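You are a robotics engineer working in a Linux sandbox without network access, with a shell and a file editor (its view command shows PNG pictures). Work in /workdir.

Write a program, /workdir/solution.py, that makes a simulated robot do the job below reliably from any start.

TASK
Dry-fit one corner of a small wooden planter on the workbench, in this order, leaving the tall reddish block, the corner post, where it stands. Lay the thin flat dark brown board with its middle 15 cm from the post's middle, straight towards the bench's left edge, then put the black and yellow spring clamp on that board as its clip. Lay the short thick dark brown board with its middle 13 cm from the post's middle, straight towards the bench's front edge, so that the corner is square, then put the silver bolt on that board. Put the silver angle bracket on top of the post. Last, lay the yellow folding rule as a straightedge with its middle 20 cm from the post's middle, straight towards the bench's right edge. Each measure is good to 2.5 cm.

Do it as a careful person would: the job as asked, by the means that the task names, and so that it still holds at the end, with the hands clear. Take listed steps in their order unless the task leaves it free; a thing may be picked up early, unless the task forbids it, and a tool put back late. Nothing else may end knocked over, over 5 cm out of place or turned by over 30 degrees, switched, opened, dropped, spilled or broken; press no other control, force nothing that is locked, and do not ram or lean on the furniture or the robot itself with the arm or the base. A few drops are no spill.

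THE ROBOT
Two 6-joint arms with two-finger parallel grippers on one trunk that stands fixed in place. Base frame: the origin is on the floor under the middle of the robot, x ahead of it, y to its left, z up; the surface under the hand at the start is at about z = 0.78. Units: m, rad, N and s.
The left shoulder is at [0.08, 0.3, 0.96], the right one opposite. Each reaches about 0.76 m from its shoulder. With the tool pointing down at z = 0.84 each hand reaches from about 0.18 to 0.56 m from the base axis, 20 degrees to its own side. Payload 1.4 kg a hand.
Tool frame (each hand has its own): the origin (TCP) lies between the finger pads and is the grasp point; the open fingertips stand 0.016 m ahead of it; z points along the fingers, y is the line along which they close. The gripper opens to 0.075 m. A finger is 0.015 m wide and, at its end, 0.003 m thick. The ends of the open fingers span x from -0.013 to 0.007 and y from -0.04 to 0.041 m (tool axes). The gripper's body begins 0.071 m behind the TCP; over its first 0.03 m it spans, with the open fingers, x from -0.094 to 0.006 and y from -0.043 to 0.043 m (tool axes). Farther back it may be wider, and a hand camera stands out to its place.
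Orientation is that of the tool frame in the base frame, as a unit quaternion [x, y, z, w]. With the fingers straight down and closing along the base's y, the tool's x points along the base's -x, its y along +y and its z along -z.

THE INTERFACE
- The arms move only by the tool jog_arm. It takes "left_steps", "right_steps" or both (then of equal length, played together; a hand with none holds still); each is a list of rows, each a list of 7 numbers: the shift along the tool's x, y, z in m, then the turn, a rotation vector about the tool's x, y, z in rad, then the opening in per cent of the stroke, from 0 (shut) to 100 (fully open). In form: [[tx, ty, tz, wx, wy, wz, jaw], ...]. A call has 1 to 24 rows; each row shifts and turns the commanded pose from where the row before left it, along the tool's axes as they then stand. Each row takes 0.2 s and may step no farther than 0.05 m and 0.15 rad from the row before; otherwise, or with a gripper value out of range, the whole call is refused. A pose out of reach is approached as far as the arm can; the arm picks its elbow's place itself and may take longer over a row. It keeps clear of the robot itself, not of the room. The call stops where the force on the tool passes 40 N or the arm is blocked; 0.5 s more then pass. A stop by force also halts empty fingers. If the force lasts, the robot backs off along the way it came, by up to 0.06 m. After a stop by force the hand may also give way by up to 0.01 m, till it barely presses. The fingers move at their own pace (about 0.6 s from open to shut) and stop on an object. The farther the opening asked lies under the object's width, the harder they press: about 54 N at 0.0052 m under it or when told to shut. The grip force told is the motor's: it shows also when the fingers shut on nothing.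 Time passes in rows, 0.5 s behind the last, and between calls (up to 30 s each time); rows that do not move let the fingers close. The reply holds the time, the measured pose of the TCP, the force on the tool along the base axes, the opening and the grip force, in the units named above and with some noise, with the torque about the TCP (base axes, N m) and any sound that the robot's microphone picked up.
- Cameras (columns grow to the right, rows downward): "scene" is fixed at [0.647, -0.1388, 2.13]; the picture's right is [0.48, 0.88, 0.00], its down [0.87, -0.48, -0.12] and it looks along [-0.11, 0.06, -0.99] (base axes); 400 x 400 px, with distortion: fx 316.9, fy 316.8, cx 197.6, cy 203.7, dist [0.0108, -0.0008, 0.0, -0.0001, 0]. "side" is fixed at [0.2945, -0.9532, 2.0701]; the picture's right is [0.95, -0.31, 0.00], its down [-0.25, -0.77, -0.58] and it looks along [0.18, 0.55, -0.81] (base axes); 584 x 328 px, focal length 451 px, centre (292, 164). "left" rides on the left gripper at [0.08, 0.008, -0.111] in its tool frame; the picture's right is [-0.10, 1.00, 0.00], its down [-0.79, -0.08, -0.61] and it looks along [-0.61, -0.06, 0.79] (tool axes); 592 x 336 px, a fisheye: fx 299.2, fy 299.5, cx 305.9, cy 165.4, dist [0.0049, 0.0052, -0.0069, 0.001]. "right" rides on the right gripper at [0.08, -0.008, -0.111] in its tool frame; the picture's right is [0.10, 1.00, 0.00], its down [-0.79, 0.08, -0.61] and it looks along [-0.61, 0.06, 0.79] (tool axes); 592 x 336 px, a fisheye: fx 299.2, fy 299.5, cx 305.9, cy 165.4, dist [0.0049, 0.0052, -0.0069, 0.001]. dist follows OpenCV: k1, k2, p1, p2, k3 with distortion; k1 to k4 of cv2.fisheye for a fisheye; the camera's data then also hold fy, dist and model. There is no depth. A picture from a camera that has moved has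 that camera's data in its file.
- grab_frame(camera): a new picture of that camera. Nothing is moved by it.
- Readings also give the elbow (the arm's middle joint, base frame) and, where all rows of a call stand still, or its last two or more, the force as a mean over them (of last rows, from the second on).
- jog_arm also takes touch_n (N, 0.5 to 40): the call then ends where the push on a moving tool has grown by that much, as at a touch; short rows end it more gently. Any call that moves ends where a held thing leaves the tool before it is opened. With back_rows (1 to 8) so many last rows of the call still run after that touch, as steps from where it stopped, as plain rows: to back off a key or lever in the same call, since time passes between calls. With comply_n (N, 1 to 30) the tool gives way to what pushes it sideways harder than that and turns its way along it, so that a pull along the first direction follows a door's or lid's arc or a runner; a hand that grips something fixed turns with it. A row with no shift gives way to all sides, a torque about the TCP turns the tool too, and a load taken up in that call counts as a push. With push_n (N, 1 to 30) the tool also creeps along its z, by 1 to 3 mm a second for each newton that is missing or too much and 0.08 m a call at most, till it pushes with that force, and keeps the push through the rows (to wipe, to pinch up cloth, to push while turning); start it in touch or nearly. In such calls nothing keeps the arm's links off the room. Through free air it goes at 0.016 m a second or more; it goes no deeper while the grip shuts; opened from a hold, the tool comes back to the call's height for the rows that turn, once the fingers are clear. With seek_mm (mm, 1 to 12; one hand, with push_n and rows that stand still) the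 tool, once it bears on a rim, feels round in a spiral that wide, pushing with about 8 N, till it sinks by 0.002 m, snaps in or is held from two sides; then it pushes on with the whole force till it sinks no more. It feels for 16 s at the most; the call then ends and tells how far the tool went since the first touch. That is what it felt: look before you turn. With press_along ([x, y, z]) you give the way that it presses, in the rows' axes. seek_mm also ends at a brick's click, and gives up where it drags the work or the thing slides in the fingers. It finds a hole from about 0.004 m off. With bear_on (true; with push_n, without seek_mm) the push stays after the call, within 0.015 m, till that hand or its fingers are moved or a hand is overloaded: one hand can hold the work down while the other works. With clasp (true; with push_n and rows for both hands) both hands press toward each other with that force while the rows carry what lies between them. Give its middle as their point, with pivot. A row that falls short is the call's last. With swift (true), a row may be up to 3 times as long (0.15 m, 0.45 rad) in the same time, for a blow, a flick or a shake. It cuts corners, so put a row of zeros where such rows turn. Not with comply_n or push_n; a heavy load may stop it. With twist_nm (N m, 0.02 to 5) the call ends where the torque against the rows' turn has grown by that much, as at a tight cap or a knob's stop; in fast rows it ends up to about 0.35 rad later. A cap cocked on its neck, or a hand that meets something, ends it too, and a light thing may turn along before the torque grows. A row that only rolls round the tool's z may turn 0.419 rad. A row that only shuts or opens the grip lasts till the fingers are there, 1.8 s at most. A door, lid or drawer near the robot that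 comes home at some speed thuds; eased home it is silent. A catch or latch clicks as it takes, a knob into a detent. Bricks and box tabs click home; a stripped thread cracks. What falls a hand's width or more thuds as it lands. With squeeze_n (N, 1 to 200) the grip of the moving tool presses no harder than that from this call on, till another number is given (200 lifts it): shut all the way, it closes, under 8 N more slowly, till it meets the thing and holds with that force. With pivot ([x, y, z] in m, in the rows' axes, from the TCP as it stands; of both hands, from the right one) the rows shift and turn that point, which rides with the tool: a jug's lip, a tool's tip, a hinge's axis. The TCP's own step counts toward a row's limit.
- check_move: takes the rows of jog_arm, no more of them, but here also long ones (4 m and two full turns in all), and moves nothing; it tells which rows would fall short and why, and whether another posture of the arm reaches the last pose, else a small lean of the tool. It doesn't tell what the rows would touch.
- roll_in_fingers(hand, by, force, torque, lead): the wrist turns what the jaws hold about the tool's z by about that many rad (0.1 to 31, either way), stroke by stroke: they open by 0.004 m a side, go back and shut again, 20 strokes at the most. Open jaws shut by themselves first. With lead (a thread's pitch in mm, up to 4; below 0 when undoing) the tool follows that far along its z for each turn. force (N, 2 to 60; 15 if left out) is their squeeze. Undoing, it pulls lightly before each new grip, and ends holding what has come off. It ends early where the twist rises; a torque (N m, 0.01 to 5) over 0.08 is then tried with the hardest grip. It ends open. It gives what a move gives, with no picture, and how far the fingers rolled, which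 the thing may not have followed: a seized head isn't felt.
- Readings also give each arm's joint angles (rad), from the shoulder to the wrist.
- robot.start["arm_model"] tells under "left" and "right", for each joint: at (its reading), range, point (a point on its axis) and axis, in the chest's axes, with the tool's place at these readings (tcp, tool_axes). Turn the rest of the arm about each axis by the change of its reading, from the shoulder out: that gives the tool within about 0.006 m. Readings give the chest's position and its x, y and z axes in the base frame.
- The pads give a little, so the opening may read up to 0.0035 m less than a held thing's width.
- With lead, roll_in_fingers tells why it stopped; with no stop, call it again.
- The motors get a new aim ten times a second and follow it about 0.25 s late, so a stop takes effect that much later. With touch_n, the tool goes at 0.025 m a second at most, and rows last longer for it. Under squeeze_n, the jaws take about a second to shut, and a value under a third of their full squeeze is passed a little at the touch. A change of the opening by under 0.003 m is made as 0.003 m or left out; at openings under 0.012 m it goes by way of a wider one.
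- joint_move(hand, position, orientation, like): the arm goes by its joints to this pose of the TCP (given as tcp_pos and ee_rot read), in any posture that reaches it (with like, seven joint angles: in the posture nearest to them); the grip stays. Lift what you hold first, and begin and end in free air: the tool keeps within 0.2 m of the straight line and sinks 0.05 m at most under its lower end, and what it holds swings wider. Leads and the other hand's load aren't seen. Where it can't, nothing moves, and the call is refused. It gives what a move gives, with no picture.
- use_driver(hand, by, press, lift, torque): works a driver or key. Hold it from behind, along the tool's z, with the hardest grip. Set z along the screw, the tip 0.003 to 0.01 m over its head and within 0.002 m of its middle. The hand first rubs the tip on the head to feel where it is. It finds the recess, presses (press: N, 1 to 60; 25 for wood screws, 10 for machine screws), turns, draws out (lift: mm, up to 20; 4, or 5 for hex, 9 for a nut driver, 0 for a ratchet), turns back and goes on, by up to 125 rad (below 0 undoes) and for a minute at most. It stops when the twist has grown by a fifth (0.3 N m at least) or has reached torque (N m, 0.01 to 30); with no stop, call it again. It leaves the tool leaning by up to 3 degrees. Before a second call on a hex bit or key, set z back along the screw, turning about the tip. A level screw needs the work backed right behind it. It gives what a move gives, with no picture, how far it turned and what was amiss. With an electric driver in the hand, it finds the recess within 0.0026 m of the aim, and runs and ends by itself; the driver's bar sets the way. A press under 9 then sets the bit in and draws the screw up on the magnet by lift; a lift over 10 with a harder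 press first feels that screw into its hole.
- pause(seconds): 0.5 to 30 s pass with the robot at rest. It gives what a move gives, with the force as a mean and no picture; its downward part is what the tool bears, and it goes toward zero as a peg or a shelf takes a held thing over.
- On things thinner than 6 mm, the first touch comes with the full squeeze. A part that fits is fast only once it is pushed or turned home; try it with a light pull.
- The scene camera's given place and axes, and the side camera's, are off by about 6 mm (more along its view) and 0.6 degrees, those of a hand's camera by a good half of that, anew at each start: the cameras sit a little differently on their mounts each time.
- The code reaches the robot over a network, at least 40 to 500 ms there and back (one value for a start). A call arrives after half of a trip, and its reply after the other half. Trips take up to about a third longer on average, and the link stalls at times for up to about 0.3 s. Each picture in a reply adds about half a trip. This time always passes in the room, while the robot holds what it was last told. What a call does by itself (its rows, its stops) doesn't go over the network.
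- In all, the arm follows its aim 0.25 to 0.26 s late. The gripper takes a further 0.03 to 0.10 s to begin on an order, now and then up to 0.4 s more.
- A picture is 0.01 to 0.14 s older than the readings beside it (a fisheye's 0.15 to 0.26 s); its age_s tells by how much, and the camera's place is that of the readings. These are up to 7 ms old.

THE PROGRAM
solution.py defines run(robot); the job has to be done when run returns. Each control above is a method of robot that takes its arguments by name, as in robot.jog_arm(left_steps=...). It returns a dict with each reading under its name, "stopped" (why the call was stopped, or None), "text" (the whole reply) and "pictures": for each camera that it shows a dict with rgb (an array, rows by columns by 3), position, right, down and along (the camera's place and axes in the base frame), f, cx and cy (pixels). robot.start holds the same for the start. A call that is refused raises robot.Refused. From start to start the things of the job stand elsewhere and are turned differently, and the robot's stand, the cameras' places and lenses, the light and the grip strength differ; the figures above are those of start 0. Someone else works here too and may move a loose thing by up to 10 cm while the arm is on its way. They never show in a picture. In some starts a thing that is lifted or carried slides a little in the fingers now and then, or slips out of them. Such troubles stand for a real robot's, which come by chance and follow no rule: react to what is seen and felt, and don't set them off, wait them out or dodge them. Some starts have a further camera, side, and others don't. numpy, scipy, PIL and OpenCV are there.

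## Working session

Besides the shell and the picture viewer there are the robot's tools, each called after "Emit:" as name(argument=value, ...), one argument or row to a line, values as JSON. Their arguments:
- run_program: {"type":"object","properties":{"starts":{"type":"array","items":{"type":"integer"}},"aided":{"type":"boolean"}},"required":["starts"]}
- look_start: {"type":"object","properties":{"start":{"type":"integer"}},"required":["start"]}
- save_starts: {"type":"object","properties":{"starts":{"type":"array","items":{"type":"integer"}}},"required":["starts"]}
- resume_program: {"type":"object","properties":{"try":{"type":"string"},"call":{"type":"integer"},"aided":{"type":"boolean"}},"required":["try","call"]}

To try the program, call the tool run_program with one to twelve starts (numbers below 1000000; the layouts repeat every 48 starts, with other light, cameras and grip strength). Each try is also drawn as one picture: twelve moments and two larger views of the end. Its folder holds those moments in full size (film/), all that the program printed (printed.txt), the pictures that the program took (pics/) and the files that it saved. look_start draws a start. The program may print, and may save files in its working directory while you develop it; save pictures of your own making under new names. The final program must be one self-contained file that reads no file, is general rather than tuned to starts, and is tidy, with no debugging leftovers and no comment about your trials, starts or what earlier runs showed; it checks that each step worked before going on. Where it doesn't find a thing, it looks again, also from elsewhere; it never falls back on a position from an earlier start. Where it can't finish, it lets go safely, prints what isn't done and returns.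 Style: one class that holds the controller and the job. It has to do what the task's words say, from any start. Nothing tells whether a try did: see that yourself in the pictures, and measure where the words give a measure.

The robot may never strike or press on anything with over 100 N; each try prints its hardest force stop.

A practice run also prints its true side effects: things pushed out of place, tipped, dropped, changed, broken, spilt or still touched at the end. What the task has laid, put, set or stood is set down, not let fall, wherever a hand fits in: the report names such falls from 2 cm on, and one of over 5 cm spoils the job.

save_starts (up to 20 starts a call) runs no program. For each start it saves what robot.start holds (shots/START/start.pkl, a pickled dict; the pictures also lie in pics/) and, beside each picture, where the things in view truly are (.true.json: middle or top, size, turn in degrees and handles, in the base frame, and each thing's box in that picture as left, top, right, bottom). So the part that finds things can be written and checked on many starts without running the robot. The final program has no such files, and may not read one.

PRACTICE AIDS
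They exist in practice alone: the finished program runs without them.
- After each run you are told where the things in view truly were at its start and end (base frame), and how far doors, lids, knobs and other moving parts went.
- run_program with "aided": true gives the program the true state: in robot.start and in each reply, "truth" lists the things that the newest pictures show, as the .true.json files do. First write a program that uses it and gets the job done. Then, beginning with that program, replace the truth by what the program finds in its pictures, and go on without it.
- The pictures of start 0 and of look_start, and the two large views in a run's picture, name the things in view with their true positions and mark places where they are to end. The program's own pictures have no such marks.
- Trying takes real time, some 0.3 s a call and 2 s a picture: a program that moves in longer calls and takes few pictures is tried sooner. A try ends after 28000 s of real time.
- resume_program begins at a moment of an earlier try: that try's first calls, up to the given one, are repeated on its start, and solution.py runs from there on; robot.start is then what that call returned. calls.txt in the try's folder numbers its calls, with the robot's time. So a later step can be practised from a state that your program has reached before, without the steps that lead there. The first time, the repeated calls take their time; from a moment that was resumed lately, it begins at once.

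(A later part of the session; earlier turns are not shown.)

```bash
cd /workdir && ls src dev && wc -l src/* && diff -r bak3 src | head -200
```

```text
dev:
b0.py
b1.py
b2.py
b3.py
b4.py
b5.py
b6.py
b7.py
b8.py
b9.py
build.sh
cam.py
col1.py
collect.py
dbg.py
e1.py
ed.py
explore1.py
explore2.py
explore3.py
fall.py
fing.py
fit1.py
force.py
fp.py
fp2.py
h1.py
h2.py
hybrid.py
jl.py
kin.py
kin0.py
lag.py
logger.py
m1.py
m2.py
montage.py
or1.py
ov1.py
ov2.py
ov3.py
ov4.py
p1.py
p10.py
p11.py
p12.py
p13.py
p14.py
p15.py
p2.py
p3.py
p4.py
p5.py
p6.py
p7.py
p8.py
p9.py
park.py
q1.py
q10.py
q11.py
q12.py
q13.py
q2.py
q3.py
q4.py
q5.py
q6.py
q7.py
q8.py
q9.py
r1.py
r3.txt
r7.txt
reg.py
reg_7.pkl
replay.py
rp.py
s1.py
s2.py
s3.py
s4.py
s5.py
sc.py
slides.py
t2.py
t3.py
truth.py
v1.py
v10.py
v11.py
v12.py
v2.py
v3.py
v4.py
v5.py
v6.py
v7.py
v8.py
v9.py

src:
1_head.py
2_shapes.py
3_arm.py
4_cam.py
5_find.py
6_path.py
7_plan.py
8_job.py
   139 src/1_head.py
   254 src/2_shapes.py
   168 src/3_arm.py
   241 src/4_cam.py
   214 src/5_find.py
   112 src/6_path.py
   269 src/7_plan.py
   346 src/8_job.py
  1743 total
diff -r bak3/7_plan.py src/7_plan.py
212,213c212,215
<     def slides(self, thing, bodies):
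<         """The harmless ways to slide a thing with a fingertip: its contact, its travel and the thing's new pose."""
---
>     @staticmethod
>     def contacts(thing, axes):
>         """Where a fingertip may meet a thing to move it along the first of some axes, and how far before that it
>         comes down: on the bench behind the thing, or right on a flat top."""
215,217c217,218
<         inertia = (thing.shape.size[:2] ** 2).sum() / 12
<         for axes, share in product(turn([0, 0, 1], np.arange(16) * np.pi / 8), (-0.6, 0, 0.6)):
<             along, across = ((skin - skin.mean(0)) @ axes[:, :2]).T
---
>         along, across = ((skin - skin.mean(0)) @ axes[:, :2]).T
>         for share, lead in product((-0.6, 0, 0.6), (0.022, 0.035)):
219,232c220,242
<             if not met.any():
<                 continue
<             step, poses = 0.01 * axes[:, 0], [thing.pose]
<             contact = skin.mean(0) + axes[:, :2] @ [along[met].min(), across[met].mean()]
<             while len(poses) < 10 and abs(change_between(thing.pose, poses[-1])[5]) < 0.7:
<                 lever = contact + (len(poses) - 1) * step - poses[-1][:3, 3]
<                 spin = np.cross(lever, step) / (inertia + lever @ lever)
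<                 poses.append(displaced(poses[-1], np.r_[step - np.cross(spin, lever), spin]))
<             poses = np.array(poses)
<             gaps = self.clearance(carry(poses, thing.shape.skin), bodies)
<             free = gaps > np.minimum(gaps[0] + 0.001 * np.arange(len(poses)), 0.02) - 0.003
<             room = np.cumprod(free & self.on_bench(poses[:, :3, 3], 0.04)).sum() - 1
<             for count in {room, min(room, 4)} if room > 2 else ():
<                 yield contact, (count - 1) * step, poses[count]
---
>             if met.any():
>                 yield skin.mean(0) + axes[:, :2] @ [along[met].min(), across[met].mean()], lead
>         for part, _ in thing.shape.parts:
>             top = part[part[:, 2] > part[:, 2].max() - 0.001]
>             if np.ptp(top[:, :2], axis=0).min() > 0.03:
>                 yield carry(thing.pose, top).mean(0), 0.0
> 
>     def slides(self, thing, bodies):
>         """The harmless ways to slide a thing with a fingertip: its start, its travel and the thing's new pose."""
>         inertia = (thing.shape.size[:2] ** 2).sum() / 12
>         for axes in turn([0, 0, 1], np.arange(16) * np.pi / 8):
>             for contact, lead in self.contacts(thing, axes):
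>                 way, poses = axes[:, 0], [thing.pose]
>                 while len(poses) < 11 and abs(change_between(thing.pose, poses[-1])[5]) < 0.7:
>                     lever = (contact + 0.01 * (len(poses) - 1) * way - poses[-1][:3, 3]) * [1, 1, 0]
>                     spin = np.cross(lever, way) / (inertia + lever @ lever)
>                     poses.append(displaced(poses[-1], 0.01 * np.r_[way - np.cross(spin, lever), spin]))
>                 poses = np.array(poses)
>                 gaps = self.clearance(carry(poses, thing.shape.skin), bodies)
>                 free = gaps > np.minimum(gaps[0] + 0.001 * np.arange(len(poses)), 0.03) - 0.003
>                 room = np.cumprod(free & self.on_bench(poses[:, :3, 3], 0.04)).sum() - 1
>                 for count in {room, min(room, 4)} if room > 2 else ():
>                     yield contact - lead * way, (0.01 * count + 0.7 * lead) * way, poses[count]
235c245
<         """A push with the fingertips that takes a thing to where the hands get at it best, or None."""
---
>         """A push or drag with the fingertips that takes a thing to where the hands get at it best, or None."""
243,244c253,254
<         for (contact, way, goal), lead, arm in product(self.slides(thing, others), (0.022, 0.035), self.arms.values()):
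<             starts, travel = shifted(tools, contact - lead * unit(way)), way + lead * unit(way)
---
>         for (start, travel, goal), arm in product(self.slides(thing, others), self.arms.values()):
>             starts, press = shifted(tools, start), 0.014 * (start[2] > BENCH_Z + 0.001)
255,256c265,267
<                 plans.append(Record(arm=arm, start=starts[best], entry=entries[best], travel=travel, goal=goal,
<                                     cost=costs[best] - 4 * np.log(ease + 1e-4) + 150 * outward))
---
>                 cost = costs[best] - 4 * np.log(ease + 1e-4) + 150 * outward - 1000 * press
>                 plans.append(Record(arm=arm, cost=cost, start=starts[best], entry=entries[best],
>                                     travel=travel, press=press, goal=goal))
diff -r bak3/8_job.py src/8_job.py
178,180c178,180
<     def slide(self, arm, thing, start, travel, way_in):
<         """Bring the fingertips down behind a thing, push it some way, and draw back."""
<         thing.checked, thing.touched = False, True
---
>     def slide(self, arm, thing, start, travel, way_in, press=0.0):
>         """Bring the fingertips down behind a thing, or press them some depth on it, move it along, and draw back."""
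>         thing.checked, thing.touched, back = False, True, unit(travel) * (not press)
183,184c183,184
<             raise Setback(f"the fingers don't get behind the {thing.name}")
<         for share in np.linspace(0, 1, int(np.linalg.norm(travel) / 0.031) + 2)[1:]:
---
>             raise Setback(f"the fingers don't get at the {thing.name}")
>         for share in np.linspace(0, 1, int(np.linalg.norm(travel) / 0.031) + 2)[0 if press else 1:]:
186,188c186,188
<             arm.way_out = shifted(goal, way_in - 0.03 * unit(travel))
<             (self.glide if share < 1 else self.settle)(arm, goal, 0.008)
<             if np.linalg.norm((goal - self.tool_pose(arm))[:2, 3]) > 0.0085:
---
>             arm.way_out = shifted(goal, way_in - 0.03 * back)
>             (self.glide if share < 1 or press else self.settle)(arm, shifted(goal, [0, 0, -press]), 0.008)
>             if np.linalg.norm((goal - self.tool_pose(arm))[:2, 3]) > 0.0085 + press:
190c190
<         self.glide(arm, shifted(goal, [0, 0, 0.004] - 0.012 * unit(travel)))
---
>         self.glide(arm, shifted(goal, [0, 0, 0.004] - 0.012 * back))
213c213
<         self.slide(plan.arm, thing, plan.start, plan.travel, plan.entry)
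---
>         self.slide(plan.arm, thing, plan.start, plan.travel, plan.entry, plan.press)
```

```bash
cd /workdir && cat src/1_head.py src/3_arm.py
```

```text
"""Dry-fit one corner of a planter with a two-armed robot.

The overhead camera gives a map of the bench. Every picture of a hand camera is
laid over that map, which tells where the hand truly is and calibrates the arm.
The things are found by fitting their outlines to the pictures, and every move
is planned against their shapes. After each step the bench is measured again.
"""
from contextlib import suppress
from functools import cache
from itertools import combinations, product
from types import SimpleNamespace as Record

import cv2
import numpy as np
from scipy.sparse.csgraph import dijkstra
from scipy.spatial import ConvexHull
from scipy.spatial.transform import Rotation

SIDES = ("left", "right")
JOINTS = [0, 1, 3, 4, 5, 6]
BENCH_Z, BENCH_SIZE = 0.78, np.array([0.69, 1.19])
STROKE, NUDGE_OPENING = 0.075, 0.013
FINGERS_DOWN = np.diag([-1.0, 1.0, -1.0])

# The open hand's tilt and roll for pushing a plank: with both fingertips or, farthest out, with the lower one.
PUSHES = np.radians([(41, 0), (47, 0), (60, -90)])

# How far each joint trails its aim through weight and through friction, and how far its turn moves the hand.
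SAG = np.array([0.0, -0.003, -0.0025, -0.0025, 0.0, 0.0])
SLACK = np.array([0.0045, 0.014, 0.0085, 0.0065, 0.0055, 0.005])
LEVERS = np.array([0.55, 0.55, 0.35, 0.25, 0.2, 0.12])

# Sections of a finger from its tip back: tool z, rearmost tool x, thickness.
FINGER = np.array([[0.016, -0.009, 0.003], [0.0, -0.020, 0.005], [-0.012, -0.027, 0.007],
                   [-0.025, -0.035, 0.0105], [-0.04, -0.055, 0.0165], [-0.054, -0.094, 0.023],
                   [-0.068, -0.094, 0.0235]])
FINGER_FRONT, CAMERA_POINTS = 0.006, 8

# The map of the bench: its first cell, the size of a cell and the number of cells.
MAP_ORIGIN, MAP_CELL, MAP_SHAPE = np.array([0.2, -0.66]), 0.002, (400, 680)

# The calibration vector: the overhead camera's error (x, y, turn, scale), then for each
# arm its joints' offsets, its camera's seat and the play of its joints in this posture.
OFFSET = {"left": slice(4, 10), "right": slice(22, 28)}
SEAT = {"left": slice(10, 16), "right": slice(28, 34)}
PLAY = {"left": slice(16, 22), "right": slice(34, 40)}
ARM_SPREAD = [0.022, 0.012, 0.014, 0.055, 0.03, 0.04] + [0.0035] * 3 + [0.006] * 3 + [0.007] * 6
SPREAD = np.array([0.014, 0.014, 0.004, 0.007] + ARM_SPREAD * 2)

# Colour classes, and the planes of a picture's feature stack that hold them.
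WALNUT, CHERRY, YELLOW, BLACK, SILVER = range(5)


def frame(position, rotation=np.eye(3)):
    position, rotation = np.asarray(position, float), np.asarray(rotation, float)
    pose = np.zeros(np.broadcast_shapes(position.shape[:-1], rotation.shape[:-2]) + (4, 4))
    pose[..., :3, :3], pose[..., :3, 3], pose[..., 3, 3] = rotation, position, 1.0
    return pose


def turn(axis, angle):
    angle = np.asarray(angle, float)
    vectors = angle.reshape(-1, 1) * np.asarray(axis, float)
    return Rotation.from_rotvec(vectors).as_matrix().reshape(angle.shape + (3, 3))


def flat_pose(x, y, z, yaw):
    x, y, z, yaw = np.broadcast_arrays(x, y, z, yaw)
    return frame(np.stack([x, y, z], -1), turn([0, 0, 1], yaw))


def tool_axes(yaw, tilt=0.0, lean=0.0):
    """Fingers down, leant along the way they close, tilted ahead, then turned."""
    return turn([0, 0, 1], yaw) @ turn([0, -1, 0], tilt) @ turn([1, 0, 0], lean) @ FINGERS_DOWN


def yaw_of(pose):
    return np.arctan2(pose[..., 1, 0], pose[..., 0, 0])


def inverse(pose):
    rotation = np.swapaxes(pose[..., :3, :3], -1, -2)
    return frame(-(rotation @ pose[..., :3, 3:])[..., 0], rotation)


def carry(pose, points):
    """Points (n, 3) in the frames of one or many poses."""
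    return np.asarray(points) @ np.swapaxes(pose[..., :3, :3], -1, -2) + pose[..., None, :3, 3]


def shifted(pose, shift):
    return frame(pose[..., :3, 3] + shift, pose[..., :3, :3])


def displaced(pose, change):
    return frame(pose[:3, 3] + change[:3], Rotation.from_rotvec(change[3:]).as_matrix() @ pose[:3, :3])


def change_between(first, second):
    rotation = Rotation.from_matrix(second[:3, :3] @ first[:3, :3].T)
    return np.r_[second[:3, 3] - first[:3, 3], rotation.as_rotvec()]


def gap_between(first, second):
    return np.linalg.norm(first[..., :3, 3] - second[..., :3, 3], axis=-1)


def unit(vectors):
    return vectors / (np.linalg.norm(vectors, axis=-1, keepdims=True) + 1e-12)


def ramp(value, zero, one):
    return np.clip((value - zero) / (one - zero), 0.0, 1.0)


def blur(image, sigma, sigma_along=None):
    return cv2.GaussianBlur(image, (0, 0), sigma_along or sigma, sigmaY=sigma)


def sample(image, pixels):
    """An image's values at any array of pixel places, zero outside it."""
    flat = np.asarray(pixels, np.float32).reshape(-1, 2)
    rows = np.pad(flat, ((0, 512 - len(flat) % 512), (0, 0))).reshape(-1, 512, 2)
    values = cv2.remap(image, rows, None, cv2.INTER_LINEAR).reshape((-1,) + image.shape[2:])
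    return values[:len(flat)].reshape(pixels.shape[:-1] + image.shape[2:])


def block(*ranges):
    return np.stack(np.meshgrid(*ranges, indexing="ij"), -1).reshape(-1, len(ranges)).astype(float)


def rod(start, end, half_width, half_height, sides=8):
    """Corners of a level prism between two points."""
    across = unit(np.cross(np.subtract(end, start), [0, 0, 1.0]))
    angles = (np.arange(sides) + (0.5 if sides % 4 == 0 else 0.0)) * 2 * np.pi / sides
    ring = np.outer(np.cos(angles), across) * half_width + np.outer(np.sin(angles), [0, 0, half_height])
    return np.vstack([ring + start, ring + end])


    # ------------------------------------------------------------------ kinematics

    def build_arm(self, side):
        """The arm's joints at zero readings, and its camera's place on the tool."""
        start = self.robot.start
        model = start["arm_model"][side]
        points = np.array(model["point"])[JOINTS] + start["chest position"]
        axes = unit(np.array(model["axis"])[JOINTS])
        tool = frame(np.add(model["tcp"], start["chest position"]), np.transpose(model["tool_axes"]))
        for j, angle in enumerate(np.array(model["at"])[JOINTS]):
            rotation = turn(axes[j], -angle)
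            undo = frame(points[j] - rotation @ points[j], rotation)
            points[j:], axes[j:], tool = carry(undo, points[j:]), axes[j:] @ rotation.T, undo @ tool
        tool[:3, :3] = np.round(tool[:3, :3])
        wrist = np.array([points[5, 0], points[4, 1], points[4, 2]])
        arm = Record(side=side, sign=1 if side == "left" else -1, points=points, axes=np.round(axes),
                     tool=tool, wrist=carry(inverse(tool), [wrist])[0],
                     limits=np.array(model["range"])[JOINTS], opening=STROKE, held=None, grip=None, way_out=None)
        arm.aim = self.chain(arm, self.read_joints(arm))[0]
        arm.camera = inverse(arm.aim) @ self.given_pose(start["pictures"][side])
        return arm

    @staticmethod
    def chain(arm, joints):
        """The tool's pose and the joints' places for one or many postures."""
        pose, places = frame(np.zeros(joints.shape[:-1] + (3,))), []
        for j in range(6):
            places.append(carry(pose, arm.points[j:j + 1]))
            rotation = turn(arm.axes[j], joints[..., j])
            pose = pose @ frame(arm.points[j] - rotation @ arm.points[j], rotation)
        return pose @ arm.tool, np.concatenate(places, -2)

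    def solve(self, arm, poses):
        """Postures for tool poses, and how much reach is left (below zero: out of reach)."""
        x_axis, z_axis = poses[..., :3, 0], poses[..., :3, 2]
        base, shoulder, elbow, bend_point, hand_point = arm.points[:5]
        wrist = carry(poses, [arm.wrist])[..., 0, :] - [base[0], base[1], shoulder[2]]
        heading = np.arctan2(wrist[..., 1], wrist[..., 0])
        outward = np.stack([np.cos(heading), np.sin(heading), 0 * heading], -1)
        pitch = np.arctan2((z_axis * outward).sum(-1), z_axis[..., 2]) % (2 * np.pi)
        link = hand_point[2] - bend_point[2]
        out = (wrist * outward).sum(-1) - (shoulder - base)[0] - link * np.sin(pitch)
        up = wrist[..., 2] - link * np.cos(pitch)
        upper, lower = np.linalg.norm(elbow - shoulder), np.linalg.norm(bend_point - elbow)
        span = np.hypot(out, up)
        bend = np.arccos(np.clip((span ** 2 - upper ** 2 - lower ** 2) / (2 * upper * lower), -1, 1))
        raised = np.arctan2(out, up) - np.arctan2(lower * np.sin(bend), upper + lower * np.cos(bend))
        folded = bend + np.arctan2(*(bend_point - elbow)[[0, 2]] * [-1, 1])
        swing = np.arcsin(np.clip(np.cross(outward, z_axis)[..., 2], -1, 1))
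        pivot = outward * np.cos(pitch)[..., None] - np.sin(pitch)[..., None] * [0, 0, 1]
        roll = np.arctan2((np.cross(pivot, x_axis) * z_axis).sum(-1), (pivot * x_axis).sum(-1))
        joints = np.stack([-arm.sign * heading, raised, folded, pitch - raised - folded,
                           np.pi / 2 + arm.sign * swing, -arm.sign * roll], -1)
        return joints, np.minimum(upper + lower - span, 0.1 * self.joint_room(arm, joints))

    def joint_room(self, arm, joints):
        """How far the postures are from the nearest stop that the motors keep to."""
        read = joints - self.calibration[OFFSET[arm.side]]
        return np.minimum(read - arm.limits[:, 0], arm.limits[:, 1] - read).min(-1)

    def read_joints(self, arm):
        return np.array(self.reply[arm.side + "_joint angles"])[JOINTS]

    def joint_error(self, arm, calibration=None):
        calibration = self.calibration if calibration is None else calibration
        return calibration[OFFSET[arm.side]] + calibration[PLAY[arm.side]]

    def posture(self, arm):
        """An arm's true joint angles, as far as the calibration knows them."""
        return self.read_joints(arm) + self.joint_error(arm)

    def tool_pose(self, arm):
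        return self.chain(arm, self.posture(arm))[0]

    def grip_width(self, arm):
        return self.reply[arm.side + "_grip_width"]

    # ------------------------------------------------------------------ motion

    @staticmethod
    def rows_through(arm, aims):
        """Rows that take the arm's aim through these poses, none of them too long."""
        rows = []
        for aim in aims:
            start, change = arm.aim, change_between(arm.aim, aim)
            count = int(max(np.linalg.norm(change[:3]) / 0.048, np.linalg.norm(change[3:]) / 0.146)) + 1
            for share in np.arange(1, count + 1) / count:
                step = inverse(arm.aim) @ displaced(start, share * change)
                rows.append(np.r_[step[:3, 3], Rotation.from_matrix(step[:3, :3]).as_rotvec(),
                                  min(100 * arm.opening / STROKE, 100)].tolist())
                arm.aim = displaced(start, share * change)
        return rows

    def jog(self, aims):
        """Play a list of aims for each side given."""
        rows = {side + "_steps": self.rows_through(self.arms[side], path) for side, path in aims.items()}
        count, trouble = max(map(len, rows.values())), None
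        for steps in rows.values():
            steps += [[0.0] * 6 + steps[-1][6:]] * (count - len(steps))
        for first in range(0, count, 24):
            try:
                self.reply = self.robot.jog_arm(**{key: steps[first:first + 24] for key, steps in rows.items()})
                trouble = self.reply["stopped"]
            except self.robot.Refused as refusal:
                trouble = str(refusal)
            if trouble:
                break
        for arm in map(self.arms.get, aims):
            if trouble or gap_between(arm.aim, self.chain(arm, self.read_joints(arm))[0]) > 0.045:
                self.reset_aim(arm)
        if trouble:
            raise Setback(trouble)

    def reset_aim(self, arm):
        """Tell an arm to stay just where it is, so that its aim is known again."""
        position, orientation, angles = (self.reply[arm.side + key] for key in ("_tcp_pos", "_ee_rot", "_joint angles"))
        arm.aim = self.chain(arm, self.read_joints(arm))[0]
        with suppress(self.robot.Refused):
            self.reply = self.robot.joint_move(hand=arm.side, position=position, orientation=orientation, like=angles)

    def paced(self, arm, postures, pace):
        """A posture for each row of a joint path that starts and ends gently and goes at most `pace` m a row."""
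        fine = np.vstack([np.linspace(a, b, 30) for a, b in zip(postures, postures[1:])])
        shifts = np.linalg.norm(np.diff(self.chain(arm, fine)[0][:, :3, 3], axis=0), axis=1)
        rows = np.r_[0, np.cumsum(np.maximum(shifts, np.abs(np.diff(fine, axis=0)).max(1) / 3.5) / pace + 1e-9)]
        count = int(rows[-1]) + 2
        weights = np.minimum(np.minimum(np.arange(count) + 1, count - np.arange(count)) / 2, 1)
        marks = np.cumsum(weights) / weights.sum() * rows[-1]
        return np.stack([np.interp(marks, rows, column) for column in fine.T], -1)

    def aims_along(self, arm, path, pace):
        """Aims that take an arm along a joint path, running ahead of each joint by as much as it trails."""
        read = self.read_joints(arm)
        postures = self.paced(arm, np.vstack([read, np.array(path[1:]) - self.joint_error(arm)]), pace)
        lead = self.solve(arm, arm.aim)[0] - read - SAG
        lead[1:4] += (np.clip(lead[2], -0.02, 0.02) - lead[2]) * np.array([-0.5, 1, -0.5])
        slack = np.maximum(SLACK, lead * np.clip(3 * (postures[-1] - read) / SLACK, -1, 1))
        for posture, step in zip(postures, np.diff(postures, axis=0, prepend=[read])):
            lead = np.clip(lead + 6 * step, -slack, slack)
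            posture += SAG + lead
        return self.chain(arm, postures)[0]

    def follow(self, paths, pace=0.035):
        """Take arms along joint paths through free air, given by side."""
        for play in map(PLAY.get, paths):
            self.calibration[play], self.doubt[play], self.doubt[:, play] = 0, 0, 0
            self.doubt[play, play] = np.diag(SPREAD[play] ** 2)
        self.jog({side: self.aims_along(self.arms[side], path, pace) for side, path in paths.items()})

    def glide(self, arm, goal, pace=0.015):
        """Move the tool straight to a pose near by. Returns how far from it the tool stays."""
        start = self.tool_pose(arm)
        line = np.array([displaced(start, share * change_between(start, goal)) for share in np.linspace(0, 1, 12)])
        self.jog({arm.side: self.aims_along(arm, self.solve(arm, line)[0], pace)})
        return gap_between(self.tool_pose(arm), goal)

    def settle(self, arm, goal, pace=0.015):
        """Glide to a pose and mend a small miss, unless the tool is held up."""
        for _ in range(4):
            before, gap = self.tool_pose(arm), self.glide(arm, goal, pace)
            if not 0.003 < gap < 0.014 or gap_between(before, self.tool_pose(arm)) < 0.001:
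                break
        return gap

    def set_fingers(self, arm, opening):
        arm.opening = opening
        self.jog({arm.side: [arm.aim]})
```

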